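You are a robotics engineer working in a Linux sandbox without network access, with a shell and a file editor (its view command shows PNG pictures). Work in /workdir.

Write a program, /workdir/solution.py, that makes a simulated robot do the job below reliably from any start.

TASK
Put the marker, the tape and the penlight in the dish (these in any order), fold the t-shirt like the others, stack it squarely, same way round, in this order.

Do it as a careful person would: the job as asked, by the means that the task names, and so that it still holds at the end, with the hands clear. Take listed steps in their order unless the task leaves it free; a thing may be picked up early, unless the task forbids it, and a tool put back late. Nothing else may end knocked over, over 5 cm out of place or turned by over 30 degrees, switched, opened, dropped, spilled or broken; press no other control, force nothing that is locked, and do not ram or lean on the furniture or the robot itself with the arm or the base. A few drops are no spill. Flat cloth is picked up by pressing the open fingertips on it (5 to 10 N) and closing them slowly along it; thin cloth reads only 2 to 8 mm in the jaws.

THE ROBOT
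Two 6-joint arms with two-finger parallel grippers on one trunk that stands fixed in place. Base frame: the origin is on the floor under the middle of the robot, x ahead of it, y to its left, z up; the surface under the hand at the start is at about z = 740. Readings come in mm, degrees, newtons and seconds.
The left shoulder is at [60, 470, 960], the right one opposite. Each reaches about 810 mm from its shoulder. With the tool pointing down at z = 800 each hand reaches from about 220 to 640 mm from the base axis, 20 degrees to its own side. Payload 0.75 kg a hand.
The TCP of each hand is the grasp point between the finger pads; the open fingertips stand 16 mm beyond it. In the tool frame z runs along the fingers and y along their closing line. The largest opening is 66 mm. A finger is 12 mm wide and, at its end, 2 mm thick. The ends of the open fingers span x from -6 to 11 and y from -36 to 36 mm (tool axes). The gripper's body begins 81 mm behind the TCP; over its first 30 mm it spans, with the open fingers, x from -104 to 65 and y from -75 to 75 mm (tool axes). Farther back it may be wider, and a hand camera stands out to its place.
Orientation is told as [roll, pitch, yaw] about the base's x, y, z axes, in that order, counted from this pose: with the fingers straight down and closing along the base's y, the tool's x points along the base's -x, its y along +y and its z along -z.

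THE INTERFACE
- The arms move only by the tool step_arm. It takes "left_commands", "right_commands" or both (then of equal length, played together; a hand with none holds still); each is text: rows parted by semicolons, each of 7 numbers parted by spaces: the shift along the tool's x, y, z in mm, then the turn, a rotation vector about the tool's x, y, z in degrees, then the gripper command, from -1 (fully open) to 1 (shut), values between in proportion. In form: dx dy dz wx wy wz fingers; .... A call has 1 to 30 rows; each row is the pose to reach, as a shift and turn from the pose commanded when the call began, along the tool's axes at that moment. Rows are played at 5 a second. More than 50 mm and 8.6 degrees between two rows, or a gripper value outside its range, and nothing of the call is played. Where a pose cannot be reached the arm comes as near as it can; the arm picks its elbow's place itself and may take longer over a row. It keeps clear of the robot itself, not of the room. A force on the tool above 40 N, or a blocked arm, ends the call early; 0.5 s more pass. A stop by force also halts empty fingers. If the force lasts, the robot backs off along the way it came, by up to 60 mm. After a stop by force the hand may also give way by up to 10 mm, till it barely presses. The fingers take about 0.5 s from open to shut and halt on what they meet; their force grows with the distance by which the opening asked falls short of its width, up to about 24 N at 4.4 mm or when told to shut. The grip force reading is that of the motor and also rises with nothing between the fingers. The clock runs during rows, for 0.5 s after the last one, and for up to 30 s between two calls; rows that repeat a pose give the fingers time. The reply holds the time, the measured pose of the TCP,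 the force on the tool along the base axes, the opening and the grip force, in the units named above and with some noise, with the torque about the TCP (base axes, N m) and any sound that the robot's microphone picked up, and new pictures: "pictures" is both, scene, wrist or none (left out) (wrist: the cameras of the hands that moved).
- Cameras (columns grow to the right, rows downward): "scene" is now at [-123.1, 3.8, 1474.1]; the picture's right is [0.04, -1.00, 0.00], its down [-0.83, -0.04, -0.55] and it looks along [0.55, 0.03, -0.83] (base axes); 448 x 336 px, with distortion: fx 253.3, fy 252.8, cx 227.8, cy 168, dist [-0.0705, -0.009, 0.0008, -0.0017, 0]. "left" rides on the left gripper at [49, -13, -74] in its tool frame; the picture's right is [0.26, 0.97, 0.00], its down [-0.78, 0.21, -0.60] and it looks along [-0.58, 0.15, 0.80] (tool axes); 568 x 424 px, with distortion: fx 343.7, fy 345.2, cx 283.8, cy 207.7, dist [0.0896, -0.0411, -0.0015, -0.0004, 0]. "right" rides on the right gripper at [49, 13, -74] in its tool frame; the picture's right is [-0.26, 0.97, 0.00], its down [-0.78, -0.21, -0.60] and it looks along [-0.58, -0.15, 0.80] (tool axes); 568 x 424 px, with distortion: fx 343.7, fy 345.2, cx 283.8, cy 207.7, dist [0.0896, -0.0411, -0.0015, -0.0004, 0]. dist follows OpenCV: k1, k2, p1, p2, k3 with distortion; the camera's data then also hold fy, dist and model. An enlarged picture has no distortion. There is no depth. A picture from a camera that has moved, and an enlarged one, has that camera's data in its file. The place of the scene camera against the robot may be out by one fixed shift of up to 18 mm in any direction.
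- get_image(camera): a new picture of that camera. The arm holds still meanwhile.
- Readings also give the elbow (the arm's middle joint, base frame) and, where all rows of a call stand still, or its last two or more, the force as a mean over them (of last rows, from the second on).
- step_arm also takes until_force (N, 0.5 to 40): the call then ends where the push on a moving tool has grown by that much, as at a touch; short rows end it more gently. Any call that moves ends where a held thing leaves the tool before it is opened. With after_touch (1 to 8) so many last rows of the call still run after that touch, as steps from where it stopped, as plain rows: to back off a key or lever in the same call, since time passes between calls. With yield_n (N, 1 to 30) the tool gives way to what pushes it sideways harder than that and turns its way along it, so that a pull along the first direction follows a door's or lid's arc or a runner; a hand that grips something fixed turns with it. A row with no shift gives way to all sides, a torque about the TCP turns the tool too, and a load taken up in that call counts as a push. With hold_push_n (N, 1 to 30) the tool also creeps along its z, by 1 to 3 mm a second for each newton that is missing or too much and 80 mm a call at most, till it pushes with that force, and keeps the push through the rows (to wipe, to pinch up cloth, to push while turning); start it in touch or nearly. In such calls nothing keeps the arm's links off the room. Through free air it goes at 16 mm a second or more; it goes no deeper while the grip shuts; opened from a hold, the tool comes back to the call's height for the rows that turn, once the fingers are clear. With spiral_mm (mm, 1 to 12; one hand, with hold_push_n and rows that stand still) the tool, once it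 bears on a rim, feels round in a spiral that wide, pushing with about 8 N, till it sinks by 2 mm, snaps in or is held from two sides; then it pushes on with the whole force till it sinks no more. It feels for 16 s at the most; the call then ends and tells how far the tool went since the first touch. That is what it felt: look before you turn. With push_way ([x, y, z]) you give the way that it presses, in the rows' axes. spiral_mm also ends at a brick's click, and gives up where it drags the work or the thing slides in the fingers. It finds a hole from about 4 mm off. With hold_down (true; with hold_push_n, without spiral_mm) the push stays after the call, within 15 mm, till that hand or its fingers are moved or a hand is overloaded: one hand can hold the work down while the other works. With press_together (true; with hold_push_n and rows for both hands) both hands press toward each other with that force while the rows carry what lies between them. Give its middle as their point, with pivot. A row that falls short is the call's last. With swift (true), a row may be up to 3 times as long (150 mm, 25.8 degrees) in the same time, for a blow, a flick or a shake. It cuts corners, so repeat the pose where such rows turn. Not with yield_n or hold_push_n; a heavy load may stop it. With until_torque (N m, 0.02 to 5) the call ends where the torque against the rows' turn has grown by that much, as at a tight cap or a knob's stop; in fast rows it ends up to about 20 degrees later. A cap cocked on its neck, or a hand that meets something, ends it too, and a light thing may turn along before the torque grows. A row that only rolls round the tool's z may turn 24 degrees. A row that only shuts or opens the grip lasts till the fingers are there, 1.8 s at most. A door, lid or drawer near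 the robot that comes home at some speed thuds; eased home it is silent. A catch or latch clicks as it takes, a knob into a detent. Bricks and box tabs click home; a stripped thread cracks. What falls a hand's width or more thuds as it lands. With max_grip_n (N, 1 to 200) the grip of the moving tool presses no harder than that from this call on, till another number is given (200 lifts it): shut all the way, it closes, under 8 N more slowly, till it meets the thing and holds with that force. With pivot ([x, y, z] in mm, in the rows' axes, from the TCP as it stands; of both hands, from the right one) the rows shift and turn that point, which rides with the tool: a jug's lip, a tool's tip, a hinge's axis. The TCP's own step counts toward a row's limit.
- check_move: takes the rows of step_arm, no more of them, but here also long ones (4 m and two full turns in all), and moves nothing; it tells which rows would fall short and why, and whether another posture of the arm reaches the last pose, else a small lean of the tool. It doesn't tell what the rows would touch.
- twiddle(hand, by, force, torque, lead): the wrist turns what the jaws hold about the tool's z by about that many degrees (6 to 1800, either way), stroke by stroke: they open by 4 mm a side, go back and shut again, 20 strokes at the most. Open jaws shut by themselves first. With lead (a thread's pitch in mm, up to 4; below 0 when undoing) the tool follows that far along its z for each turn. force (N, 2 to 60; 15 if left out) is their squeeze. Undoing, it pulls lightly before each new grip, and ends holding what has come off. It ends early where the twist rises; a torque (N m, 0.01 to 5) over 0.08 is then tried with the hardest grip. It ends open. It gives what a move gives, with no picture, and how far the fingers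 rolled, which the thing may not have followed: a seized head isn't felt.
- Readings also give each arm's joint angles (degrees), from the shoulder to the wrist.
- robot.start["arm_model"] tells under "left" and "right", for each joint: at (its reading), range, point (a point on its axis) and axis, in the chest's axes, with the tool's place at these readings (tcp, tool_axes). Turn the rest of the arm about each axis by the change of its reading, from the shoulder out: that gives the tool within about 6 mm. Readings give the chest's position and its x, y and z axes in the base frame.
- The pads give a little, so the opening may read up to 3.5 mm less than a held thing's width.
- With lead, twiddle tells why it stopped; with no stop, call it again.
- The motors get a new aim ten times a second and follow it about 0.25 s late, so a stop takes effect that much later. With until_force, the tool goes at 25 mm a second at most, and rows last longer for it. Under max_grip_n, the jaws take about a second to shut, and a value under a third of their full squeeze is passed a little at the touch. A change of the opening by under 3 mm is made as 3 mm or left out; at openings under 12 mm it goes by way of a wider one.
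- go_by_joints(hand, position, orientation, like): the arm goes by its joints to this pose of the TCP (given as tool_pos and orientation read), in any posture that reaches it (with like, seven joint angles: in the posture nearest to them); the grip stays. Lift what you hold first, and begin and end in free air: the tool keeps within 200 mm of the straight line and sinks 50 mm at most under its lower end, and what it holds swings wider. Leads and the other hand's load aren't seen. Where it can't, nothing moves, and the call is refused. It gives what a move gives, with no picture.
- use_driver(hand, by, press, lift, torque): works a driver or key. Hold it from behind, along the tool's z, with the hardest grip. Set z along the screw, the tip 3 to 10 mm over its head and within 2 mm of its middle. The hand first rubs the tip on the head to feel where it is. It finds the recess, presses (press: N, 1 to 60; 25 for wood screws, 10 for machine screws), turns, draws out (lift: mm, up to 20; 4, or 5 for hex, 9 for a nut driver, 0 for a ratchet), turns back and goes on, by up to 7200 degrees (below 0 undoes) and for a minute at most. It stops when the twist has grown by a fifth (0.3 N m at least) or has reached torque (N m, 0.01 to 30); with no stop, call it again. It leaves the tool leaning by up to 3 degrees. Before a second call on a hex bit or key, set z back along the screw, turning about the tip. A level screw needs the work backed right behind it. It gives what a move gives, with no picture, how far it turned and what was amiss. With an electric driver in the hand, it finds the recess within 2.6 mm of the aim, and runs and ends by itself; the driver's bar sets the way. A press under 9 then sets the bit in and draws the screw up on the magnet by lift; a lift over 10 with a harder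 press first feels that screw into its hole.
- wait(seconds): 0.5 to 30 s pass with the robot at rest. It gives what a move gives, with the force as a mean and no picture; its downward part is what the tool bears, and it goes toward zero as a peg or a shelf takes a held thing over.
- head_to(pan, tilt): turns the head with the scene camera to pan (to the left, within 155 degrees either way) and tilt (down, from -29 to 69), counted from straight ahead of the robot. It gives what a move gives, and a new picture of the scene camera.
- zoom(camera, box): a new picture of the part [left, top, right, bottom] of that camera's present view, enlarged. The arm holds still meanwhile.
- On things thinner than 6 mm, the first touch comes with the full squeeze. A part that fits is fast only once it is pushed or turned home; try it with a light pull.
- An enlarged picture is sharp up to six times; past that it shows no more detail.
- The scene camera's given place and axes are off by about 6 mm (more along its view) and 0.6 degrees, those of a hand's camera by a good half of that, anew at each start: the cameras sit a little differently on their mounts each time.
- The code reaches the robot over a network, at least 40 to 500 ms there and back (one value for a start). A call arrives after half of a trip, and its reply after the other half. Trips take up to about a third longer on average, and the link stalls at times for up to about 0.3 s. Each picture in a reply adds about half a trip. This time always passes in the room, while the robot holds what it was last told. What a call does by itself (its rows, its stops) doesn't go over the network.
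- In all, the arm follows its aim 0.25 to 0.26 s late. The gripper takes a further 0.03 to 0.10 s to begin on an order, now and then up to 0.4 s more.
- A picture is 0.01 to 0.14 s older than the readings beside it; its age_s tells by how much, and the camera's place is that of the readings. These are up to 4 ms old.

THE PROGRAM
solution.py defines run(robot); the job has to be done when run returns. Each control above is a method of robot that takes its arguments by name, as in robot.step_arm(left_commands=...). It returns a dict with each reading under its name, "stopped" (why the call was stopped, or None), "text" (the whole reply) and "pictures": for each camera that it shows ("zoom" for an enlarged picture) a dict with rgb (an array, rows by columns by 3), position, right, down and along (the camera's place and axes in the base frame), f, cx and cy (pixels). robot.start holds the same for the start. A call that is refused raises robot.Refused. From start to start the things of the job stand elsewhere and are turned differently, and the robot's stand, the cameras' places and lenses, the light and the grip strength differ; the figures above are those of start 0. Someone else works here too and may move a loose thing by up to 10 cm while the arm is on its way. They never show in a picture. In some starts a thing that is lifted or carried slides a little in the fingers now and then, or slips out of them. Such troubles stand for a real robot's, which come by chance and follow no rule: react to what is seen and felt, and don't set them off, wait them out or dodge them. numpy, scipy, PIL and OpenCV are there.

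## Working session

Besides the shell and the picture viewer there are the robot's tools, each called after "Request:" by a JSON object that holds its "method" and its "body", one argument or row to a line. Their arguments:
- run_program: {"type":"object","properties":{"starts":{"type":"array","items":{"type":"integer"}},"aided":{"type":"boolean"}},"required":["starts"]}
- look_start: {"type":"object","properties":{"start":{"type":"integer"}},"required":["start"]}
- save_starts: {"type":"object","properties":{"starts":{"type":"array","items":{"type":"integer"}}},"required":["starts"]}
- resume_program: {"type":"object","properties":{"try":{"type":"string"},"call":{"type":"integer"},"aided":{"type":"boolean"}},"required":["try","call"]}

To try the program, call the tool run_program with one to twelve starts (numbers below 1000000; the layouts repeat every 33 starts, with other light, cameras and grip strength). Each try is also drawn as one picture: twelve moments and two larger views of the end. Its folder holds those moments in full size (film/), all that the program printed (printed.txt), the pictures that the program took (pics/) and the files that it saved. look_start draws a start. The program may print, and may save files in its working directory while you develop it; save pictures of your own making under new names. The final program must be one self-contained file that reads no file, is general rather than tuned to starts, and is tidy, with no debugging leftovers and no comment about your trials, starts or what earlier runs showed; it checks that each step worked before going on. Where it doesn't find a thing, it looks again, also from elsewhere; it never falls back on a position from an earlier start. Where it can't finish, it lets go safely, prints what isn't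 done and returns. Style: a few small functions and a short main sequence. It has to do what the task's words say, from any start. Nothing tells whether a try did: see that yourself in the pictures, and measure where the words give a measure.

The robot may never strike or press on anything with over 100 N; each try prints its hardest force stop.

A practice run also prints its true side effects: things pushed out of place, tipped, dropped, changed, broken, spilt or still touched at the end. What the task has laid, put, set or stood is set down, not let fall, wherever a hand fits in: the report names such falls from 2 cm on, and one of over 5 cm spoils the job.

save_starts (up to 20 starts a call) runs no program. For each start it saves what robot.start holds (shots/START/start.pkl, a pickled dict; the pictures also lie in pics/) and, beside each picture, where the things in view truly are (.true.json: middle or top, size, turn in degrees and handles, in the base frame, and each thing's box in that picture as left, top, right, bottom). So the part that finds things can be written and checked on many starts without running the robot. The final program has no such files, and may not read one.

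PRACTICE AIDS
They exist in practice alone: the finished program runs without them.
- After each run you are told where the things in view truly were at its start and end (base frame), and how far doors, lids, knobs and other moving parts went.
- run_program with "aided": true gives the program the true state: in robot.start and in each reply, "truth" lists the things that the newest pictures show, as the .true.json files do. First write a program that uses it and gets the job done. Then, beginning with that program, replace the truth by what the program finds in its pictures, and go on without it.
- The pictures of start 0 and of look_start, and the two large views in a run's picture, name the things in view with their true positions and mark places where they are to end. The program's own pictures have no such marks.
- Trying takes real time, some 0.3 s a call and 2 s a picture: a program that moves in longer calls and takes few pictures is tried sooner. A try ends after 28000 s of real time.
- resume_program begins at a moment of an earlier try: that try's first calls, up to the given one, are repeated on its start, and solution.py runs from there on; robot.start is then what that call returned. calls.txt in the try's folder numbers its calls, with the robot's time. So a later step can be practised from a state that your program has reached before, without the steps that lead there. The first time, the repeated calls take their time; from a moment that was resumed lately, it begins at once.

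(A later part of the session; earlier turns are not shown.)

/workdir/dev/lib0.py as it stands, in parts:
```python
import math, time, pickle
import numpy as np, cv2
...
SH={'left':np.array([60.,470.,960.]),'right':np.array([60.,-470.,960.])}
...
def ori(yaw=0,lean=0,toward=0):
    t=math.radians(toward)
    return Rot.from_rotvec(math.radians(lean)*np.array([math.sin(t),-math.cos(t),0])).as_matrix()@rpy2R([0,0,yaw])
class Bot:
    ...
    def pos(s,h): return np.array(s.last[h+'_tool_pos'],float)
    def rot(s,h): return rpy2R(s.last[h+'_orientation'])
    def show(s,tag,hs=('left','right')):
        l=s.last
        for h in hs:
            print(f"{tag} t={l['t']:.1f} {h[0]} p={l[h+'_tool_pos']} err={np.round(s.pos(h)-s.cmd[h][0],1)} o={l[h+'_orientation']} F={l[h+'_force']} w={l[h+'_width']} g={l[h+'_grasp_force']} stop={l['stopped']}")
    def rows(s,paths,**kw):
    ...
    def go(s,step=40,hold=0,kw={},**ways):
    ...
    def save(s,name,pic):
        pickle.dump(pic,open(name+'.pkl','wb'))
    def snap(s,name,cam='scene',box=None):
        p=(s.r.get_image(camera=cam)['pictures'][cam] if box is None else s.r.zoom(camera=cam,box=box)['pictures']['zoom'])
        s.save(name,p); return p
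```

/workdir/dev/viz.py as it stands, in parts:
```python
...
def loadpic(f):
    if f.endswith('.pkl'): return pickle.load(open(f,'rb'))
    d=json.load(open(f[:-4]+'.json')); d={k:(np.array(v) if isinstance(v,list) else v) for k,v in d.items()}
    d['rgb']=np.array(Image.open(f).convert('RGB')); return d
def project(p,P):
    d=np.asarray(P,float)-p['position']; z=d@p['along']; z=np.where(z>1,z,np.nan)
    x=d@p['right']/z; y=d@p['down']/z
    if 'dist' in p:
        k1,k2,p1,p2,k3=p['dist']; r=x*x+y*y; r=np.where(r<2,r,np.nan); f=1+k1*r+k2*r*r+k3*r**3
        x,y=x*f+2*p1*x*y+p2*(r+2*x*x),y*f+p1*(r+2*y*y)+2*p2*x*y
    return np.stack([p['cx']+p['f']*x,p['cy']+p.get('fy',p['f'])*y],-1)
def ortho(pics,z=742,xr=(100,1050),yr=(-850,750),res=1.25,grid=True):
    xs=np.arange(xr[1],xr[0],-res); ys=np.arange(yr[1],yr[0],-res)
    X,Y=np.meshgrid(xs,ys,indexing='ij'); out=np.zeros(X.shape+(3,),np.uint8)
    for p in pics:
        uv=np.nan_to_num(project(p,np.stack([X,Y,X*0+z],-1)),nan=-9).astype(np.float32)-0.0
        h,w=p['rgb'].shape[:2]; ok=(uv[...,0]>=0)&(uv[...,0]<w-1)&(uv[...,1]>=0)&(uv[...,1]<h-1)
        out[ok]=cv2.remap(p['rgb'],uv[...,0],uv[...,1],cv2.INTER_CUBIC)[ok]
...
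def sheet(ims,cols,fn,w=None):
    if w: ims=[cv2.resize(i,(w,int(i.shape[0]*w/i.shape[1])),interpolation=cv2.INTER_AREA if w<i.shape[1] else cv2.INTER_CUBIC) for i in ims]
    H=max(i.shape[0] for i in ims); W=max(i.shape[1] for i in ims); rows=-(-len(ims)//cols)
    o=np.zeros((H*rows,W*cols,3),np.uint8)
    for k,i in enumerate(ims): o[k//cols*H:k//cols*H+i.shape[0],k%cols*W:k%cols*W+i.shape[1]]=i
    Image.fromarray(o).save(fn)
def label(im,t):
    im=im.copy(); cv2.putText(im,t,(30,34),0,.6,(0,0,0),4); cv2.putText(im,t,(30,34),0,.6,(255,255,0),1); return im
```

View /workdir/dev/out/b.png

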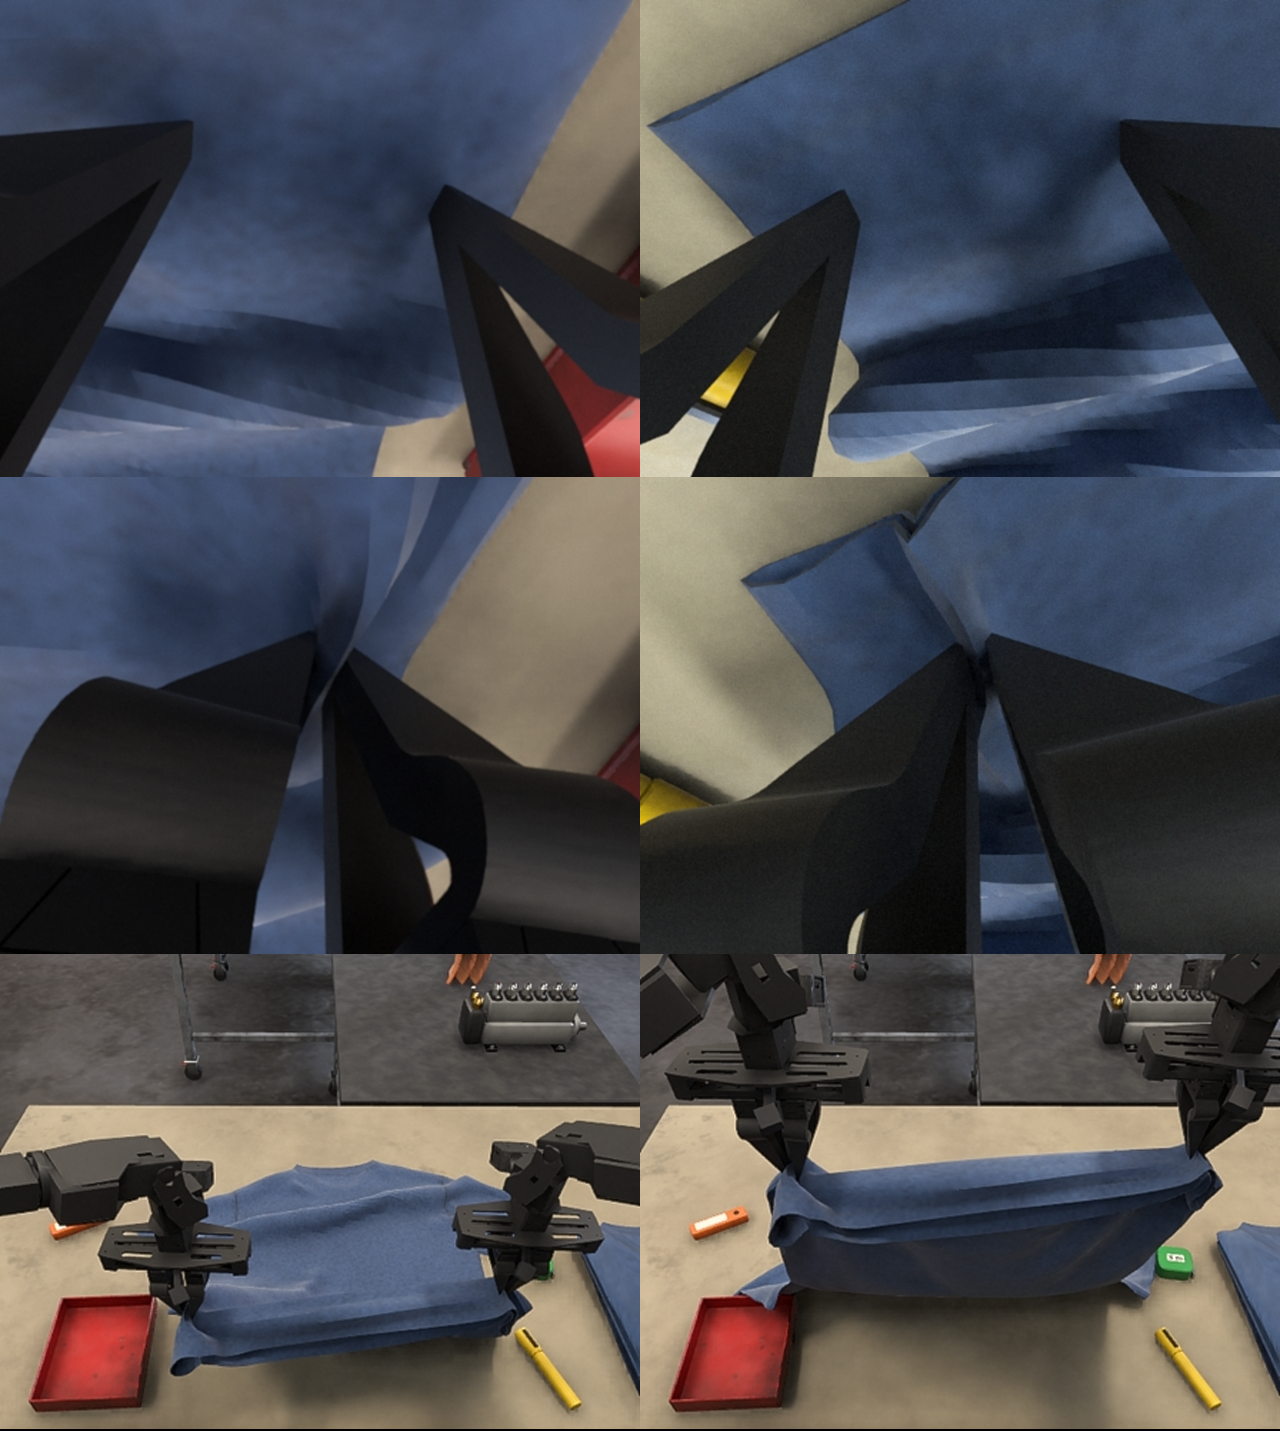

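```bash
cd /workdir; cat >> dev/lib0.py <<'E'
def V(*a): return np.array(a,float)
def P3(xy,z): return np.array([xy[0],xy[1],z],float)
def uv(deg): return V(math.cos(math.radians(deg)),math.sin(math.radians(deg)))
def azim(h,p): return math.degrees(math.atan2(p[1]-SH[h][1],p[0]-SH[h][0]))
def span(h,p,R): return np.linalg.norm(p-200*R[:,2]-SH[h])
def reach(h,p,R,lim=585):
    t=math.radians(azim(h,p)); ax=V(math.sin(t),-math.cos(t),0)
    for a in range(0,95):
        Q=Rot.from_rotvec(math.radians(a)*ax).as_matrix()@R
        if span(h,p,Q)<=lim: break
    return Q
def level(h,p,yaw,lim=585):
    """closing line level; leans about it as needed"""
    sg=1 if math.cos(math.radians(yaw-azim(h,p)))>0 else -1
    for a in range(0,46):
        Q=ori(yaw,sg*a,yaw)
        if span(h,p,Q)<=lim: break
    return Q
def gw(w): return 1-2*w/66.
def tip2tcp(tip,R): return tip-R@V(2.5,0,16)
def low(R,w):  # how far the lowest fingertip corner is under the tip centre
    return 8.5*abs(R[2,0])+(w/2+2)*abs(R[2,1])
def truth(b,name):
    for t in b.last.get('truth',[]):
        if t['name']==name and 'centre' in t: return t
class B2(Bot):
    def tips(s,step=45,hold=0,kw={},**ways):
        ways={h:(w if isinstance(w,list) else [w]) for h,w in ways.items()}
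        o={}
        for h,W in ways.items():
            o[h]=[]; R=s.cmd[h][1]
            for w in W:
                w=list(w)+[None]*2
                R=R if w[1] is None else w[1]
                o[h].append((tip2tcp(V(*w[0]),R),R,w[2]))
        return s.go(step=step,hold=hold,kw=kw,**o)
    def tip(s,h): return s.pos(h)+s.rot(h)@V(2.5,0,16)
    def ctip(s,h): return s.cmd[h][0]+s.cmd[h][1]@V(2.5,0,16)
    def pinch(s,G,z=742,press=8,nrow=5,over=830):
        """G: hand -> (xy, R, width, slide xy while shutting)"""
        s.tips(**{h:[(P3(g[0],over),g[1],gw(g[2])),(P3(g[0],z+22),)] for h,g in G.items()})
        fix={h:np.clip(g[0]-s.tip(h)[:2],-8,8) for h,g in G.items()}
        s.tips(step=12,hold=1,**{h:(P3(g[0]+fix[h],z-7+low(g[1],g[2])),) for h,g in G.items()}); s.show('down',G)
        P={}
        for h,g in G.items():
            d=s.pos(h)[2]-s.cmd[h][0][2]; p,R=s.cmd[h]; dz=np.clip(d-press,-8,8)
            P[h]=[(p+V(0,0,dz),R,s.g[h])]+[(p+V(*(g[3]*k/nrow),dz+0.15*k),R,s.g[h]+(1-s.g[h])*k/nrow) for k in range(1,nrow+1)]
        s.rows(P); s.show('shut',G)
    def look(s,name,box=[110,90,340,262]):
        r=s.r.zoom(camera='scene',box=box); s.last=r if 'left_tool_pos' in r else s.last
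        s.save('%02d_%s'%(s.n,name),r['pictures']['zoom']); s.n+=1
        t=[t for t in r.get('truth',[]) if t['name']=='work t-shirt']
        if t: s.shirt=t[0]; print(name,'t=%.1f'%s.last['t'],'real=%d'%(time.time()-s.T),{k:t[0].get(k) for k in ('own_corners','neck','top_z','lies_open')})
    def wrist(s,name,h):
        s.save('%02d_%s'%(s.n,name),s.r.get_image(camera=h)['pictures'][h]); s.n+=1
    def park(s):
        w={}
        for h,sg in (('left',1),('right',-1)):
            p=s.ctip(h); q=P3(p,max(p[2],880))
            w[h]=[(q,reach(h,q,s.cmd[h][1])),(V(330,sg*520,960),ori(0))]
        s.tips(step=49,**w)
    def shift_item(s,h,t,to):
        c=V(*t['centre']); yaw=(t['yaw']-azim(h,c)+90)%180-90+azim(h,c); R=level(h,c,yaw)
        s.tips(**{h:[(P3(c,830),R,-1),(P3(c,765),),]}); e=c[:2]-s.tip(h)[:2]
        s.tips(step=12,**{h:[(P3(c[:2]+e,742),),(P3(c[:2]+e,742.2),None,1)]},hold=1); s.show('item',[h])
        s.tips(**{h:[(P3(c,830),),(P3(to,830),),(P3(to,760),),(P3(to,743),),(P3(to,743),None,-1),(P3(to,830),)]})
def start_id(robot):
    p=robot.start['left_tool_pos']; return IDS.get(tuple(p))
E
python3 - <<'E'
import pickle
ids={tuple(pickle.load(open(f'/workdir/shots/{s}/start.pkl','rb'))['left_tool_pos']):s for s in range(33)}
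open('/workdir/dev/ids.py','w').write('IDS='+repr(ids)+'\n')
print(len(ids))
E
cat > dev/e3.py <<'E'
def run(robot):
    b=B2(robot); b.T=time.time(); sid=start_id(robot); print('start',sid, b.T%10000)
    b.last=robot.head_to(pan=0,tilt=50)
    b.park(); b.look('init')
    mk,tp=truth(b,'marker'),truth(b,'tape')
    b.shift_item('right',tp,V(630,-560)); b.shift_item('right',mk,V(620,-680))
    var={10:0,21:1,25:2,1:3}[sid]
    # stage 1
    gl,gr=V(255,140),V(295,-247)
    b.pinch({'left':(gl,ori(0),50,V(0,0)),'right':(gr,ori(0),50,V(0,0))},nrow=[5,3,5,2][var]); b.look('pinched')
    yc=-70; hw=185
    def both(x,z,dl=0): return dict(left=(V(x+dl,yc+hw,z),),right=(V(x,yc-hw,z),))
    def way(pts): return dict(left=[(V(x,yc+hw,z+dz),) for x,z,dz in pts],right=[(V(x,yc-hw,z),) for x,z,dz in pts])
    b.tips(**way([(270,850,0),(215,950,-20),(150,1080,-45)]),step=40); b.show('up'); b.look('up')
    if var in (0,1):
        b.tips(**way([(300,1000,-45),(400,930,-45),(380,850,-30),(290,790,-10),(255,760,0)]),step=40)
    else:
        b.tips(**way([(230,1000,-45),(270,900,-45),(270,800,-20),(255,760,0)]),step=40)
    b.look('down')
    b.go(left=(None,None,gw(45)),right=(None,None,gw(45)))
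    b.park(); b.look('flat')
    b.last=robot.wait(seconds=2); b.look('w2')
    b.last=robot.wait(seconds=2); b.look('w4')
    b.last=robot.wait(seconds=2); b.look('w6')
E
cat dev/lib0.py dev/ids.py dev/e3.py > solution.py
```

```text
33
```

Request:
{"method": "run_program", "body": {
  "starts": [10,21,25,1],
  "aided": true
}}

```text
start 10: the program ran to its end; ended at 63 s after 26 calls; force stops 0; side effects: none; picture: runs/006_start10/film.png
truly, at the start (base frame, mm): marker middle [321.0, -360.0, 751.0], turned -7.0 degrees; dish top [308.0, 309.0, 744.0], turned -90.0 degrees; tape middle [455.0, -359.0, 753.0], turned -78.0 degrees; penlight middle [507.0, 360.0, 749.0], turned 9.0 degrees; work t-shirt middle [490.0, -58.0, 750.0], its own corners (two of the hem, then the upper outer ends) [[252.0, -292.0, 742.0], [181.0, 175.0, 750.0], [569.0, 280.0, 747.0], [679.0, -398.0, 744.0]], the middle of its top edge [723.0, -59.0, 742.0], 73% lying open; dish middle [308.0, 309.0, 755.0], turned -90.0 degrees; folded t-shirt middle [382.0, -586.0, 769.0], turned -89.0 degrees; folded t-shirt middle [400.0, -593.0, 749.0], turned -91.0 degrees
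truly, at the end (base frame, mm): marker middle [630.0, -689.0, 751.0], turned -1.0 degrees; dish top [308.0, 309.0, 744.0], turned -90.0 degrees; tape middle [630.0, -562.0, 753.0], turned -75.0 degrees; penlight middle [507.0, 360.0, 749.0], turned 9.0 degrees; work t-shirt middle [353.0, -72.0, 747.0], its own corners (two of the hem, then the upper outer ends) [[235.0, -267.0, 746.0], [265.0, 137.0, 752.0], [444.0, 262.0, 748.0], [417.0, -423.0, 745.0]], the middle of its top edge [553.0, -82.0, 742.0], 51% lying open; folded t-shirt middle [376.0, -583.0, 769.0], turned -89.0 degrees; folded t-shirt middle [395.0, -590.0, 749.0], turned -91.0 degrees; dish middle [308.0, 309.0, 755.0], turned -90.0 degrees
.0, 742.0], [181.0, 175.0, 750.0], [569.0, 280.0, 747.0], [679.0, -398.0, 744.0]], 'neck': [723.0, -59.0, 742.0], 'top_z': 784.0, 'lies_open': 0.73}
item t=10.2 r p=[455.0, -356.0, 762.0] err=[3.7 2.5 3.8] o=[-0.6, -0.5, 101.8] F=[0.3, -0.1, 5.6] w=51.6 g=32.8 stop=None
item t=20.1 r p=[323.6, -359.5, 761.2] err=[3.8 3.8 3. ] o=[0.6, -0.5, -7.2] F=[3.9, 0.6, 2.6] w=16.5 g=33.0 stop=None
down t=30.9 l p=[258.1, 138.6, 757.8] err=[ 2.2 -4.9  6.8] o=[-0.8, -0.4, 0.2] F=[-1.6, 3.5, 6.9] w=49.8 g=0.1 stop=None
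down t=30.9 r p=[299.0, -245.7, 759.0] err=[4.4 4.1 8. ] o=[0.4, -0.8, 0.0] F=[0.2, 0.6, 14.3] w=49.9 g=0.3 stop=None
shut t=43.1 l p=[258.2, 138.2, 757.6] err=[ 2.3 -5.3  7.1] o=[-0.9, -0.4, 0.2] F=[-1.3, 1.1, 8.3] w=3.8 g=10.3 stop=None
shut t=43.1 r p=[299.2, -246.3, 757.8] err=[4.6 3.5 6. ] o=[0.4, -0.9, 0.0] F=[-0.7, -1.2, 11.0] w=3.8 g=25.3 stop=None
pinched t=43.1 real=292 {'own_corners': [[257.0, -270.0, 746.0], [189.0, 179.0, 751.0], [569.0, 280.0, 747.0], [679.0, -398.0, 744.0]], 'neck': [723.0, -59.0, 742.0], 'top_z': 784.0, 'lies_open': 0.74}
up t=46.1 l p=[151.5, 113.8, 1042.9] err=[-1.  -1.2 -8.1] o=[0.9, 0.2, 0.1] F=[0.3, -1.2, -4.4] w=3.6 g=10.1 stop=None
up t=46.1 r p=[152.3, -255.2, 1089.4] err=[-0.2 -0.2 -6.6] o=[-0.7, 0.0, -0.1] F=[-0.2, 0.4, -3.7] w=3.8 g=24.9 stop=None
up t=46.1 real=377 {'own_corners': [[94.0, -259.0, 1054.0], [103.0, 135.0, 987.0], [452.0, 261.0, 748.0], [417.0, -424.0, 745.0]], 'neck': [556.0, -86.0, 742.0], 'top_z': 1093.0, 'lies_open': 0.68}
down t=50.4 real=485 {'own_corners': [[236.0, -268.0, 745.0], [264.0, 137.0, 751.0], [444.0, 262.0, 748.0], [417.0, -423.0, 745.0]], 'neck': [553.0, -82.0, 742.0], 'top_z': 781.0, 'lies_open': 0.51}
flat t=54.6 real=530 {'own_corners': [[235.0, -267.0, 746.0], [265.0, 137.0, 752.0], [444.0, 262.0, 748.0], [417.0, -423.0, 745.0]], 'neck': [553.0, -82.0, 742.0], 'top_z': 782.0, 'lies_open': 0.51}
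w2 t=57.4 real=536 {'own_corners': [[235.0, -267.0, 746.0], [265.0, 137.0, 752.0], [444.0, 262.0, 748.0], [417.0, -423.0, 745.0]], 'neck': [553.0, -82.0, 742.0], 'top_z': 782.0, 'lies_open': 0.51}
w4 t=60.3 real=540 {'own_corners': [[235.0, -267.0, 746.0], [265.0, 137.0, 752.0], [444.0, 262.0, 748.0], [417.0, -423.0, 745.0]], 'neck': [553.0, -82.0, 742.0], 'top_z': 782.0, 'lies_open': 0.51}
w6 t=63.1 real=546 {'own_corners': [[235.0, -267.0, 746.0], [265.0, 137.0, 752.0], [444.0, 262.0, 748.0], [417.0, -423.0, 745.0]], 'neck': [553.0, -82.0, 742.0], 'top_z': 782.0, 'lies_open': 0.51}

start 21: the program ran to its end; ended at 57 s after 26 calls; force stops 0; side effects: marker was let fall 4 cm into its place; picture: runs/006_start21/film.png
truly, at the start (base frame, mm): marker middle [312.0, -365.0, 751.0], turned 13.0 degrees; dish top [324.0, 351.0, 744.0], turned -91.0 degrees; tape middle [426.0, -337.0, 753.0], turned -95.0 degrees; penlight middle [521.0, 339.0, 749.0], turned 162.0 degrees; work t-shirt middle [490.0, -58.0, 750.0], its own corners (two of the hem, then the upper outer ends) [[252.0, -292.0, 742.0], [181.0, 175.0, 750.0], [569.0, 280.0, 747.0], [679.0, -398.0, 744.0]], the middle of its top edge [723.0, -59.0, 742.0], 73% lying open; dish middle [324.0, 351.0, 755.0], turned -91.0 degrees
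truly, at the end (base frame, mm): marker middle [623.0, -693.0, 749.0], turned 17.0 degrees; dish top [324.0, 351.0, 744.0], turned -91.0 degrees; tape middle [628.0, -563.0, 753.0], turned -92.0 degrees; penlight middle [521.0, 339.0, 749.0], turned 162.0 degrees; work t-shirt middle [353.0, -74.0, 747.0], its own corners (two of the hem, then the upper outer ends) [[230.0, -271.0, 742.0], [265.0, 147.0, 750.0], [437.0, 264.0, 746.0], [423.0, -424.0, 745.0]], the middle of its top edge [551.0, -81.0, 742.0], 51% lying open; folded t-shirt middle [381.0, -586.0, 769.0], turned -89.0 degrees; folded t-shirt middle [399.0, -593.0, 749.0], turned -92.0 degrees; dish middle [324.0, 351.0, 755.0], turned -91.0 degrees
92.0, 742.0], [181.0, 175.0, 750.0], [569.0, 280.0, 747.0], [679.0, -398.0, 744.0]], 'neck': [723.0, -59.0, 742.0], 'top_z': 784.0, 'lies_open': 0.73}
item t=9.7 r p=[426.4, -333.4, 761.5] err=[4.3 4.  3.3] o=[-0.3, -0.8, 85.2] F=[0.8, -0.1, 3.3] w=51.3 g=33.1 stop=None
item t=18.6 r p=[314.9, -362.5, 761.9] err=[4.5 6.4 3.7] o=[0.7, -0.6, 13.3] F=[-2.0, 0.1, 6.0] w=16.3 g=32.9 stop=None
down t=28.9 l p=[259.7, 139.3, 758.6] err=[ 5.7 -3.3  7.6] o=[-0.8, -0.6, 0.0] F=[0.3, -0.2, 8.2] w=50.2 g=0.0 stop=None
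down t=28.9 r p=[298.5, -245.5, 758.2] err=[6.5 4.8 7.2] o=[0.7, -0.6, -0.1] F=[0.7, -0.8, 12.6] w=50.2 g=0.4 stop=None
shut t=36.0 l p=[259.4, 138.2, 758.6] err=[ 5.4 -4.4  7.5] o=[-1.0, -0.7, 0.3] F=[-0.4, -0.4, 10.9] w=4.2 g=9.7 stop=None
shut t=36.0 r p=[297.9, -245.2, 756.7] err=[5.9 5.1 6. ] o=[1.1, -0.9, -0.3] F=[3.5, 2.3, 9.4] w=3.4 g=32.8 stop=None
pinched t=36.0 real=238 {'own_corners': [[255.0, -270.0, 745.0], [190.0, 173.0, 753.0], [569.0, 280.0, 747.0], [679.0, -398.0, 744.0]], 'neck': [723.0, -59.0, 742.0], 'top_z': 784.0, 'lies_open': 0.73}
up t=38.9 l p=[152.0, 115.9, 1041.2] err=[-0.5  0.9 -9.8] o=[1.0, 0.0, 0.1] F=[1.2, -1.9, -4.2] w=3.8 g=8.8 stop=None
up t=38.9 r p=[151.9, -254.7, 1090.4] err=[-0.6  0.3 -5.6] o=[-0.4, 0.1, -0.2] F=[0.5, 0.6, -4.4] w=3.4 g=33.0 stop=None
up t=38.9 real=297 {'own_corners': [[93.0, -258.0, 1055.0], [113.0, 137.0, 982.0], [438.0, 264.0, 746.0], [423.0, -424.0, 745.0]], 'neck': [552.0, -82.0, 742.0], 'top_z': 1094.0, 'lies_open': 0.68}
down t=43.1 real=418 {'own_corners': [[228.0, -274.0, 748.0], [265.0, 145.0, 751.0], [437.0, 264.0, 746.0], [423.0, -424.0, 745.0]], 'neck': [551.0, -81.0, 742.0], 'top_z': 781.0, 'lies_open': 0.52}
flat t=47.9 real=470 {'own_corners': [[230.0, -271.0, 742.0], [265.0, 147.0, 750.0], [437.0, 264.0, 746.0], [423.0, -424.0, 745.0]], 'neck': [551.0, -81.0, 742.0], 'top_z': 781.0, 'lies_open': 0.51}
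w2 t=50.8 real=475 {'own_corners': [[230.0, -271.0, 742.0], [265.0, 147.0, 750.0], [437.0, 264.0, 746.0], [423.0, -424.0, 745.0]], 'neck': [551.0, -81.0, 742.0], 'top_z': 781.0, 'lies_open': 0.51}
w4 t=53.6 real=481 {'own_corners': [[230.0, -271.0, 742.0], [265.0, 147.0, 750.0], [437.0, 264.0, 746.0], [423.0, -424.0, 745.0]], 'neck': [551.0, -81.0, 742.0], 'top_z': 781.0, 'lies_open': 0.51}
w6 t=56.5 real=487 {'own_corners': [[230.0, -271.0, 742.0], [265.0, 147.0, 750.0], [437.0, 264.0, 746.0], [423.0, -424.0, 745.0]], 'neck': [551.0, -81.0, 742.0], 'top_z': 781.0, 'lies_open': 0.51}

start 25: the program ran to its end; ended at 60 s after 26 calls; force stops 0; side effects: tape was let fall 2 cm into its place; picture: runs/006_start25/film.png
truly, at the start (base frame, mm): marker middle [290.0, -348.0, 751.0], turned -24.0 degrees; dish top [303.0, 329.0, 744.0], turned -79.0 degrees; tape middle [474.0, -357.0, 753.0], turned -89.0 degrees; penlight middle [563.0, 376.0, 749.0], turned 133.0 degrees; work t-shirt middle [490.0, -58.0, 750.0], its own corners (two of the hem, then the upper outer ends) [[252.0, -292.0, 742.0], [181.0, 175.0, 750.0], [569.0, 280.0, 747.0], [679.0, -398.0, 744.0]], the middle of its top edge [723.0, -59.0, 742.0], 73% lying open; dish middle [303.0, 329.0, 755.0], turned -79.0 degrees
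truly, at the end (base frame, mm): marker middle [634.0, -674.0, 751.0], turned -32.0 degrees; dish top [303.0, 329.0, 744.0], turned -79.0 degrees; tape middle [629.0, -548.0, 753.0], turned -87.0 degrees; penlight middle [563.0, 376.0, 749.0], turned 133.0 degrees; work t-shirt middle [331.0, -78.0, 748.0], its own corners (two of the hem, then the upper outer ends) [[224.0, -267.0, 750.0], [198.0, 143.0, 748.0], [437.0, 259.0, 747.0], [417.0, -429.0, 745.0]], the middle of its top edge [548.0, -89.0, 742.0], 57% lying open; folded t-shirt middle [380.0, -586.0, 769.0], turned -89.0 degrees; folded t-shirt middle [398.0, -593.0, 749.0], turned -92.0 degrees; dish middle [303.0, 329.0, 755.0], turned -79.0 degrees
92.0, 742.0], [181.0, 175.0, 750.0], [569.0, 280.0, 747.0], [679.0, -398.0, 744.0]], 'neck': [723.0, -59.0, 742.0], 'top_z': 784.0, 'lies_open': 0.73}
item t=10.4 r p=[475.2, -352.0, 761.7] err=[2.7 5.5 3.5] o=[-0.2, -0.8, 91.0] F=[1.7, 0.6, 4.9] w=51.9 g=23.7 stop=None
item t=20.3 r p=[291.7, -348.0, 761.6] err=[2.2 4.4 3.4] o=[0.9, -0.3, -23.8] F=[-3.1, -1.1, 6.8] w=16.5 g=23.6 stop=None
down t=31.6 l p=[259.2, 138.2, 759.1] err=[ 3.9 -4.2  8.1] o=[-0.8, -0.6, 0.0] F=[0.4, 0.1, 9.5] w=48.8 g=0.1 stop=None
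down t=31.6 r p=[298.8, -245.1, 758.0] err=[4.3 5.4 7. ] o=[0.8, -0.6, -0.1] F=[-0.6, 0.5, 11.2] w=50.4 g=0.1 stop=None
shut t=39.3 l p=[259.4, 136.4, 758.9] err=[ 4.1 -6.   7. ] o=[-1.1, -0.9, 0.2] F=[0.2, -0.3, 9.1] w=8.6 g=4.2 stop=None
shut t=39.3 r p=[299.7, -245.7, 757.2] err=[5.2 4.8 6.5] o=[0.9, -0.7, -0.2] F=[1.1, 0.0, 10.6] w=8.2 g=3.7 stop=None
pinched t=39.3 real=237 {'own_corners': [[259.0, -278.0, 745.0], [190.0, 176.0, 750.0], [569.0, 280.0, 747.0], [679.0, -398.0, 744.0]], 'neck': [723.0, -59.0, 742.0], 'top_z': 784.0, 'lies_open': 0.74}
up t=42.4 l p=[151.2, 116.2, 1043.8] err=[-1.3  1.2 -7.2] o=[1.1, -0.1, -0.1] F=[0.3, -1.0, -4.8] w=3.2 g=19.3 stop=None
up t=42.4 r p=[151.8, -256.1, 1091.4] err=[-0.7 -1.1 -4.6] o=[-0.4, 0.0, 0.0] F=[0.1, 0.2, -5.1] w=4.0 g=23.8 stop=None
up t=42.4 real=298 {'own_corners': [[97.0, -268.0, 1051.0], [90.0, 142.0, 994.0], [437.0, 259.0, 747.0], [417.0, -429.0, 745.0]], 'neck': [548.0, -89.0, 742.0], 'top_z': 1088.0, 'lies_open': 0.67}
down t=45.8 real=371 {'own_corners': [[223.0, -267.0, 749.0], [205.0, 146.0, 752.0], [437.0, 259.0, 747.0], [417.0, -429.0, 745.0]], 'neck': [548.0, -89.0, 742.0], 'top_z': 785.0, 'lies_open': 0.57}
flat t=50.5 real=424 {'own_corners': [[224.0, -267.0, 750.0], [198.0, 143.0, 748.0], [437.0, 259.0, 747.0], [417.0, -429.0, 745.0]], 'neck': [548.0, -89.0, 742.0], 'top_z': 789.0, 'lies_open': 0.57}
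w2 t=53.6 real=432 {'own_corners': [[224.0, -267.0, 750.0], [198.0, 143.0, 748.0], [437.0, 259.0, 747.0], [417.0, -429.0, 745.0]], 'neck': [548.0, -89.0, 742.0], 'top_z': 789.0, 'lies_open': 0.57}
w4 t=56.7 real=441 {'own_corners': [[224.0, -267.0, 750.0], [198.0, 143.0, 748.0], [437.0, 259.0, 747.0], [417.0, -429.0, 745.0]], 'neck': [548.0, -89.0, 742.0], 'top_z': 789.0, 'lies_open': 0.57}
w6 t=59.9 real=450 {'own_corners': [[224.0, -267.0, 750.0], [198.0, 143.0, 748.0], [437.0, 259.0, 747.0], [417.0, -429.0, 745.0]], 'neck': [548.0, -89.0, 742.0], 'top_z': 789.0, 'lies_open': 0.57}

start 1: the program ran to its end; ended at 60 s after 26 calls; force stops 0; side effects: none; picture: runs/006_start1/film.png
truly, at the start (base frame, mm): marker middle [333.0, -344.0, 751.0], turned 27.0 degrees; dish top [308.0, 309.0, 744.0], turned -91.0 degrees; tape middle [462.0, -349.0, 753.0], turned -96.0 degrees; penlight middle [543.0, 386.0, 749.0], turned -2.0 degrees; work t-shirt middle [490.0, -58.0, 750.0], its own corners (two of the hem, then the upper outer ends) [[252.0, -292.0, 742.0], [181.0, 175.0, 750.0], [569.0, 280.0, 747.0], [679.0, -398.0, 744.0]], the middle of its top edge [723.0, -59.0, 742.0], 73% lying open; dish middle [308.0, 309.0, 755.0], turned -91.0 degrees
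truly, at the end (base frame, mm): marker middle [616.0, -680.0, 751.0], turned 24.0 degrees; dish top [308.0, 309.0, 744.0], turned -91.0 degrees; tape middle [626.0, -560.0, 753.0], turned -96.0 degrees; penlight middle [543.0, 386.0, 749.0], turned -2.0 degrees; work t-shirt middle [336.0, -84.0, 748.0], its own corners (two of the hem, then the upper outer ends) [[212.0, -254.0, 762.0], [212.0, 127.0, 760.0], [447.0, 250.0, 747.0], [426.0, -434.0, 745.0]], the middle of its top edge [556.0, -95.0, 742.0], 57% lying open; folded t-shirt middle [380.0, -585.0, 769.0], turned -89.0 degrees; folded t-shirt middle [398.0, -592.0, 749.0], turned -91.0 degrees; dish middle [308.0, 309.0, 755.0], turned -91.0 degrees
292.0, 742.0], [181.0, 175.0, 750.0], [569.0, 280.0, 747.0], [679.0, -398.0, 744.0]], 'neck': [723.0, -59.0, 742.0], 'top_z': 784.0, 'lies_open': 0.73}
item t=10.6 r p=[462.2, -343.8, 760.8] err=[1.1 5.6 2.6] o=[0.1, -0.7, 84.2] F=[0.5, 0.2, 4.2] w=51.8 g=33.5 stop=None
item t=19.5 r p=[334.2, -341.7, 760.4] err=[1.9 5.  2.2] o=[0.4, -0.6, 27.1] F=[2.7, 1.6, 6.7] w=16.5 g=32.7 stop=None
down t=30.7 l p=[258.4, 138.9, 759.1] err=[ 3.8 -5.2  8.1] o=[-1.0, -0.7, -0.2] F=[1.2, -0.4, 9.5] w=49.7 g=0.0 stop=None
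down t=30.7 r p=[298.8, -245.4, 757.9] err=[3.4 4.2 6.9] o=[1.0, -0.3, -0.3] F=[0.5, 0.0, 16.0] w=50.0 g=0.7 stop=None
shut t=37.3 l p=[258.6, 139.6, 758.3] err=[ 4.  -4.5  6.9] o=[-0.9, -0.6, -0.1] F=[-1.2, -0.3, 9.6] w=4.1 g=6.1 stop=None
shut t=37.3 r p=[298.9, -245.6, 756.8] err=[3.5 4.  6.6] o=[1.0, -0.3, -0.2] F=[0.1, -1.9, 11.9] w=6.5 g=3.5 stop=None
pinched t=37.3 real=218 {'own_corners': [[258.0, -270.0, 746.0], [189.0, 160.0, 751.0], [569.0, 280.0, 747.0], [679.0, -398.0, 744.0]], 'neck': [723.0, -59.0, 742.0], 'top_z': 784.0, 'lies_open': 0.73}
up t=40.7 l p=[151.2, 116.2, 1041.8] err=[-1.3  1.2 -9.2] o=[1.0, 0.0, -0.3] F=[-0.1, -0.1, -6.2] w=3.5 g=4.4 stop=None
up t=40.7 r p=[152.3, -256.1, 1091.6] err=[-0.2 -1.1 -4.4] o=[-0.5, 0.1, 0.0] F=[1.2, 1.3, -4.5] w=3.5 g=33.2 stop=None
up t=40.7 real=277 {'own_corners': [[98.0, -262.0, 1059.0], [99.0, 122.0, 978.0], [447.0, 250.0, 747.0], [426.0, -434.0, 745.0]], 'neck': [556.0, -95.0, 742.0], 'top_z': 1094.0, 'lies_open': 0.68}
down t=44.0 real=338 {'own_corners': [[213.0, -254.0, 761.0], [217.0, 127.0, 761.0], [447.0, 250.0, 747.0], [426.0, -434.0, 745.0]], 'neck': [556.0, -95.0, 742.0], 'top_z': 796.0, 'lies_open': 0.57}
flat t=50.0 real=417 {'own_corners': [[212.0, -254.0, 762.0], [212.0, 127.0, 760.0], [447.0, 250.0, 747.0], [426.0, -434.0, 745.0]], 'neck': [556.0, -95.0, 742.0], 'top_z': 794.0, 'lies_open': 0.57}
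w2 t=53.1 real=423 {'own_corners': [[212.0, -254.0, 762.0], [212.0, 127.0, 760.0], [447.0, 250.0, 747.0], [426.0, -434.0, 745.0]], 'neck': [556.0, -95.0, 742.0], 'top_z': 794.0, 'lies_open': 0.57}
w4 t=56.2 real=431 {'own_corners': [[212.0, -254.0, 762.0], [212.0, 127.0, 760.0], [447.0, 250.0, 747.0], [426.0, -434.0, 745.0]], 'neck': [556.0, -95.0, 742.0], 'top_z': 794.0, 'lies_open': 0.57}
w6 t=59.3 real=437 {'own_corners': [[212.0, -254.0, 762.0], [212.0, 127.0, 760.0], [447.0, 250.0, 747.0], [426.0, -434.0, 745.0]], 'neck': [556.0, -95.0, 742.0], 'top_z': 794.0, 'lies_open': 0.57}
```

```bash
cd /workdir; head -1 runs/006_start*/printed.txt | grep start\ ; tr '\n' ';' < runs/006_start10/calls.txt; cd dev;  python3 -c "
from viz import *
ims=[]
for s in (10,21,25,1):
    f=glob.glob(f'../runs/006_start{s}/*_flat.pkl')[0]
    ims.append(label(ortho([loadpic(f)],xr=(130,700),yr=(-500,400),res=1.3),str(s)))
sheet(ims,2,'out/b.png')
"
```

```text
start 1 4706.135131120682
start 10 4710.521481752396
start 21 4709.114024877548
start 25 4708.262361764908
1 1.1 s head_to;2 3.8 s step_arm;3 3.9 s zoom;4 7.6 s step_arm;5 10.2 s step_arm;6 14.0 s step_arm;7 17.9 s step_arm;8 20.1 s step_arm;9 25.0 s step_arm;10 28.9 s step_arm;11 30.9 s step_arm;12 43.1 s step_arm;13 43.2 s zoom;14 46.1 s step_arm;15 46.3 s zoom;16 50.4 s step_arm;17 50.5 s zoom;18 51.6 s step_arm;19 54.6 s step_arm;20 54.8 s zoom;21 57.4 s wait;22 57.6 s zoom;23 60.3 s wait;24 60.4 s zoom;25 63.1 s wait;26 63.2 s zoom;
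```

View /workdir/dev/out/b.png

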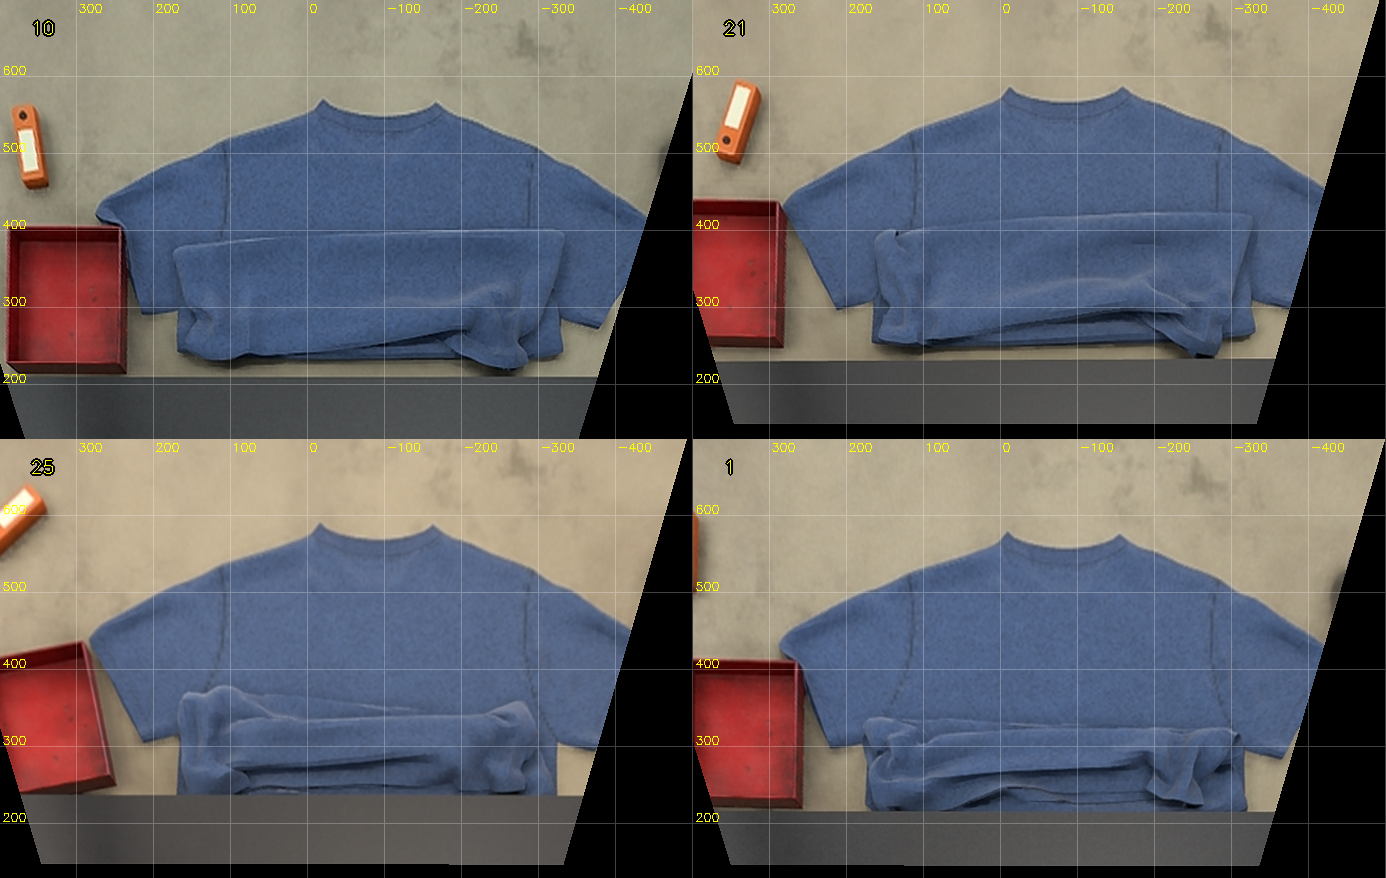

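```bash
cd /workdir; python3 - <<'E'
s=open('dev/lib0.py').read()
s=s.replace("import math, time, pickle","import math, time, pickle, builtins\nLOG=open('log.txt','w')\ndef print(*a): builtins.print(*a,file=LOG,flush=True)")
a=s.index("        P={}\n        for h,g in G.items():"); e=s.index("    def look(")
s=s[:a]+'''        P={}
        for h,g in G.items():
            d=s.pos(h)[2]-s.cmd[h][0][2]; p,R=s.cmd[h]; dz=np.clip(d-press,-8,8)
            P[h]=[(p+V(*(g[3]*k/nrow),dz),R,s.g[h]+(1-s.g[h])*k/nrow) for k in range(1,nrow+1)]; P[h]+=P[h][-1:]*2
        s.rows(P); s.show('shut',G)
'''+s[e:]
s=s.replace("s.save('%02d_%s'%(s.n,name),r['pictures']['zoom']); s.n+=1","s.pic=r['pictures']['zoom']; s.save('%02d_%s'%(s.n,name),s.pic); s.n+=1")
s=s.replace("box=[110,90,340,262]","box=[100,75,370,277]")
s+='''
def project(p,P):
    d=np.asarray(P,float)-p['position']; z=d@p['along']
    return np.stack([p['cx']+p['f']*(d@p['right'])/z,p['cy']+p['f']*(d@p['down'])/z],-1)
def cloth_pts(p,z,seed,yr=(-440,420)):
    X,Y=np.meshgrid(np.arange(150,900,2.),np.arange(yr[0],yr[1],2.),indexing='ij')
    q=project(p,np.stack([X,Y,X*0+z],-1)).astype(np.float32)
    im=cv2.remap(p['rgb'],q[...,0],q[...,1],cv2.INTER_LINEAR).astype(float)
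    m=((im[...,2]-im[...,0])/(im[...,2]+im[...,0]+10)>0.13).astype(np.uint8)
    m=cv2.morphologyEx(m,cv2.MORPH_OPEN,np.ones((3,3),np.uint8))
    n,l,st,c=cv2.connectedComponentsWithStats(m); k=1+np.argmax(st[1:,4])
    return np.stack([X[l==k],Y[l==k]],-1)
'''
open('dev/lib0.py','w').write(s)
E
cat > dev/e4.py <<'E'
SG={'left':1,'right':-1}
def run(robot):
    b=B2(robot); b.T=time.time(); sid=start_id(robot)
    flow,s1,opt={10:('S',0,'corner'),25:('S',0,'top'),1:('S',0,'side'),8:('S',0,'corner2'),21:('Z',1,'flaps'),29:('Z',0,'flaps'),9:('Z',0,'none'),5:('Z',1,'flaps2')}[sid]
    b.last=robot.head_to(pan=0,tilt=50)
    b.park(); b.look('init')
    mk,tp=truth(b,'marker'),truth(b,'tape')
    b.shift_item('right',tp,V(650,-580)); b.shift_item('right',mk,V(660,-690))
    gl,gr,s=[(V(260,140),V(328,-247),110),(V(320,140),V(385,-247),195)][s1]
    b.pinch({'left':(gl,ori(0),40,V(0,0)),'right':(gr,ori(0),40,V(0,0))},nrow=1)
    yc=-62; hw=193; O=665 if flow=='S' else 705; H=300
    xh=O-(730-s-.74*H)
    def way(pts): return {h:[(V(x,yc+SG[h]*hw,z),) for x,z in pts] for h in SH}
    b.tips(**way([(300,830),(xh,740+H)]),step=45); b.show('up'); b.look('up')
    if flow=='S': b.tips(**way([(250,930),(255,840),(262,775)]))
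    else: b.tips(**way([(260,960),(240,740+s+5),(240+s*.8,790),(240+s,772)]))
    b.go(left=(None,None,gw(40)),right=(None,None,gw(40)))
    b.park(); b.look('flat')
    oc=np.array(b.shirt['own_corners'])[:,:2]; N=V(*b.shirt['neck'][:2])
    v=oc[2]-oc[3]; v/=np.linalg.norm(v); u=V(v[1],-v[0]); O=N+20*u; ang=math.degrees(math.atan2(u[1],u[0]))
    pts=cloth_pts(b.pic,743,N); off=N+20*u-V(pts[:,0].max(),0); top=pts[pts[:,0]>pts[:,0].max()-45]
    off[1]=N[1]-(top[:,1].min()+top[:,1].max())/2; print('off',off,'O',O,ang)
    def S(d,w): return O-d*u+w*v
    def flap(G,W,hgt,zend=14):
        '''G: hand -> (d, w edge, w fold)'''
        b.pinch({h:(S(d,SG[h]*(we+9-W/2)),level(h,P3(S(d,SG[h]*(we-30)),758),ang),W,-SG[h]*v*W/2) for h,(d,we,wf) in G.items()},nrow=5)
        for h in G: b.wrist('grip',h)
        ways={}
        for h,(d,we,wf) in G.items():
            r=we+9-W-wf; ways[h]=[]
            for a in (30,60,90,120,150,180):
                q=P3(S(d,SG[h]*(wf+r*math.cos(math.radians(a))+6*a/180)),742+hgt*r*math.sin(math.radians(a))+zend*a/180+5)
                ways[h].append((q,reach(h,q,ori(ang))))
        b.tips(step=35,**ways); b.show('laid',G); b.look('laid')
        b.go(**{h:(None,None,gw(35)) for h in G})
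        b.tips(**{h:[(b.ctip(h)+V(*(-SG[h]*v*10),70),)] for h in G})
    def away(h):
        q=V(380,SG[h]*400,900); b.tips(step=49,**{h:(q,ori(0))})
    hg=0.6 if opt=='flaps2' else 0.85
    for h in ('right','left'):
        flap({h:(225,316,140)},44,hg); away(h)
    b.look('sleeves')
    if opt=='corner2':
        for h in ('right','left'):
            flap({h:(345,246,130)},40,hg); away(h)
        b.look('waist')
    if flow=='S':
        G={}
        for h in SH:
            sg=SG[h]
            if opt=='top': q,yaw=S(52,sg*112),ang-sg*70
            elif opt=='side': q,yaw=S(70,sg*128),ang-sg*10
            else: q,yaw=S(58,sg*122),ang-sg*40
            G[h]=(q,level(h,P3(q,758),yaw),55,V(0,0))
        b.pinch(G,nrow=1); b.look('shoulders')
        yc=O[1]-0; hw=124
        def way(pts):
            o={}
            for h in SH:
                o[h]=[]
                for x,z in pts:
                    q=V(x,yc+SG[h]*hw,z); o[h].append((q,reach(h,q,G[h][1],575)))
            return o
        b.tips(**way([(O[0]-70,830),(520,1000),(430,1200),(330,1400)])); b.show('hang'); b.look('hang',[74,0,374,225]); b.look('hang2',[0,0,448,336])
        b.tips(**way([(430,1330),(560,1180),(610,1080)])); b.show('fwd'); b.look('fwd')
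        b.tips(**way([(560,1030),(430,900),(330,810),(290,775)]),step=40); b.show('back'); b.look('back')
    else:
        oc=np.array(b.shirt['own_corners'])[:,:2]; dh={'right':(O-oc[0])@u,'left':(O-oc[1])@u}; print(dh)
        if opt!='none':
            for h in ('right','left'):
                flap({h:(min(dh[h]-40,O[0]-262),243,130)},40,hg); away(h)
            b.look('hemflaps')
        oc=np.array(b.shirt['own_corners'])[:,:2]; dh={'right':(O-oc[0])@u,'left':(O-oc[1])@u}; print(dh)
        hw=105 if opt!='none' else 130
        G={}
        for h in SH:
            q=S(min(dh[h]-25,O[0]-262),SG[h]*hw); G[h]=(q,ori(ang-SG[h]*(25 if opt!='none' else 0)),55,V(0,0))
        b.pinch(G,nrow=1); b.look('hem')
        def way(pts):
            o={}
            for h in SH:
                o[h]=[]
                for d,z in pts:
                    q=P3(S(d,SG[h]*hw),z); o[h].append((q,reach(h,q,G[h][1])))
            return o
        b.tips(**way([(450,830),(480,1000),(440,1120)])); b.show('hang'); b.look('hang')
        b.tips(**way([(330,1060),(200,920),(110,820),(65,775)]),step=40); b.show('over'); b.look('over')
    b.go(left=(None,None,gw(40)),right=(None,None,gw(40)))
    b.park(); b.look('packet')
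    pts=cloth_pts(b.pic,750,N)+off
    a=(pts-O)@u; w=(pts-O)@v; wc=np.median(w); mid=abs(w-wc)<30
    sgn=1 if flow=='S' else -1
    ae=(a[mid].max() if flow=='S' else a[mid].min())
    q=S(-(ae-sgn*20),wc); print('fold edge',q,ae,wc)
    yaw=ang+90
    b.pinch({'right':(q,level('right',P3(q,758),yaw),66,-sgn*u*30)},nrow=5); b.wrist('edge','right')
    q=q-sgn*u*30; ways=[]
    for dd,z in ((10,800),(110,950),(260,1130),(290,1170)):
        p=P3(q-sgn*u*dd*(1 if flow=='Z' else .7),z); ways.append((p,reach('right',p,ori(yaw))))
    b.tips(right=ways); b.show('hung',['right']); b.look('hung',[74,0,374,225])
    b.last=robot.head_to(pan=-35,tilt=45)
    p0=ways[-1][0]; p1=V(600,-586,1170); ways=[]
    for f in (.25,.5,.75,1):
        p=p0+f*(p1-p0); ways.append((p,reach('right',p,ori(yaw+f*(-90-yaw)))))
    b.tips(right=ways,hold=2); b.look('turned',[120,0,400,210])
    ways=[(p,reach('right',p,ori(-90))) for p in (V(600,-586,1110),V(470,-586,980),V(330,-586,860),V(240,-586,795))]
    b.tips(right=ways,step=35); b.show('laid',['right']); b.look('laid',[150,70,370,235])
    b.go(right=(None,None,gw(40)))
    b.tips(right=[(V(235,-586,900),),(V(330,-200,1000),ori(0))]); b.look('end',[170,90,350,225]); print(b.shirt)
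E
cat dev/lib0.py dev/ids.py dev/e4.py > solution.py; python3 -m py_compile solution.py
```

```text
(no output)
```

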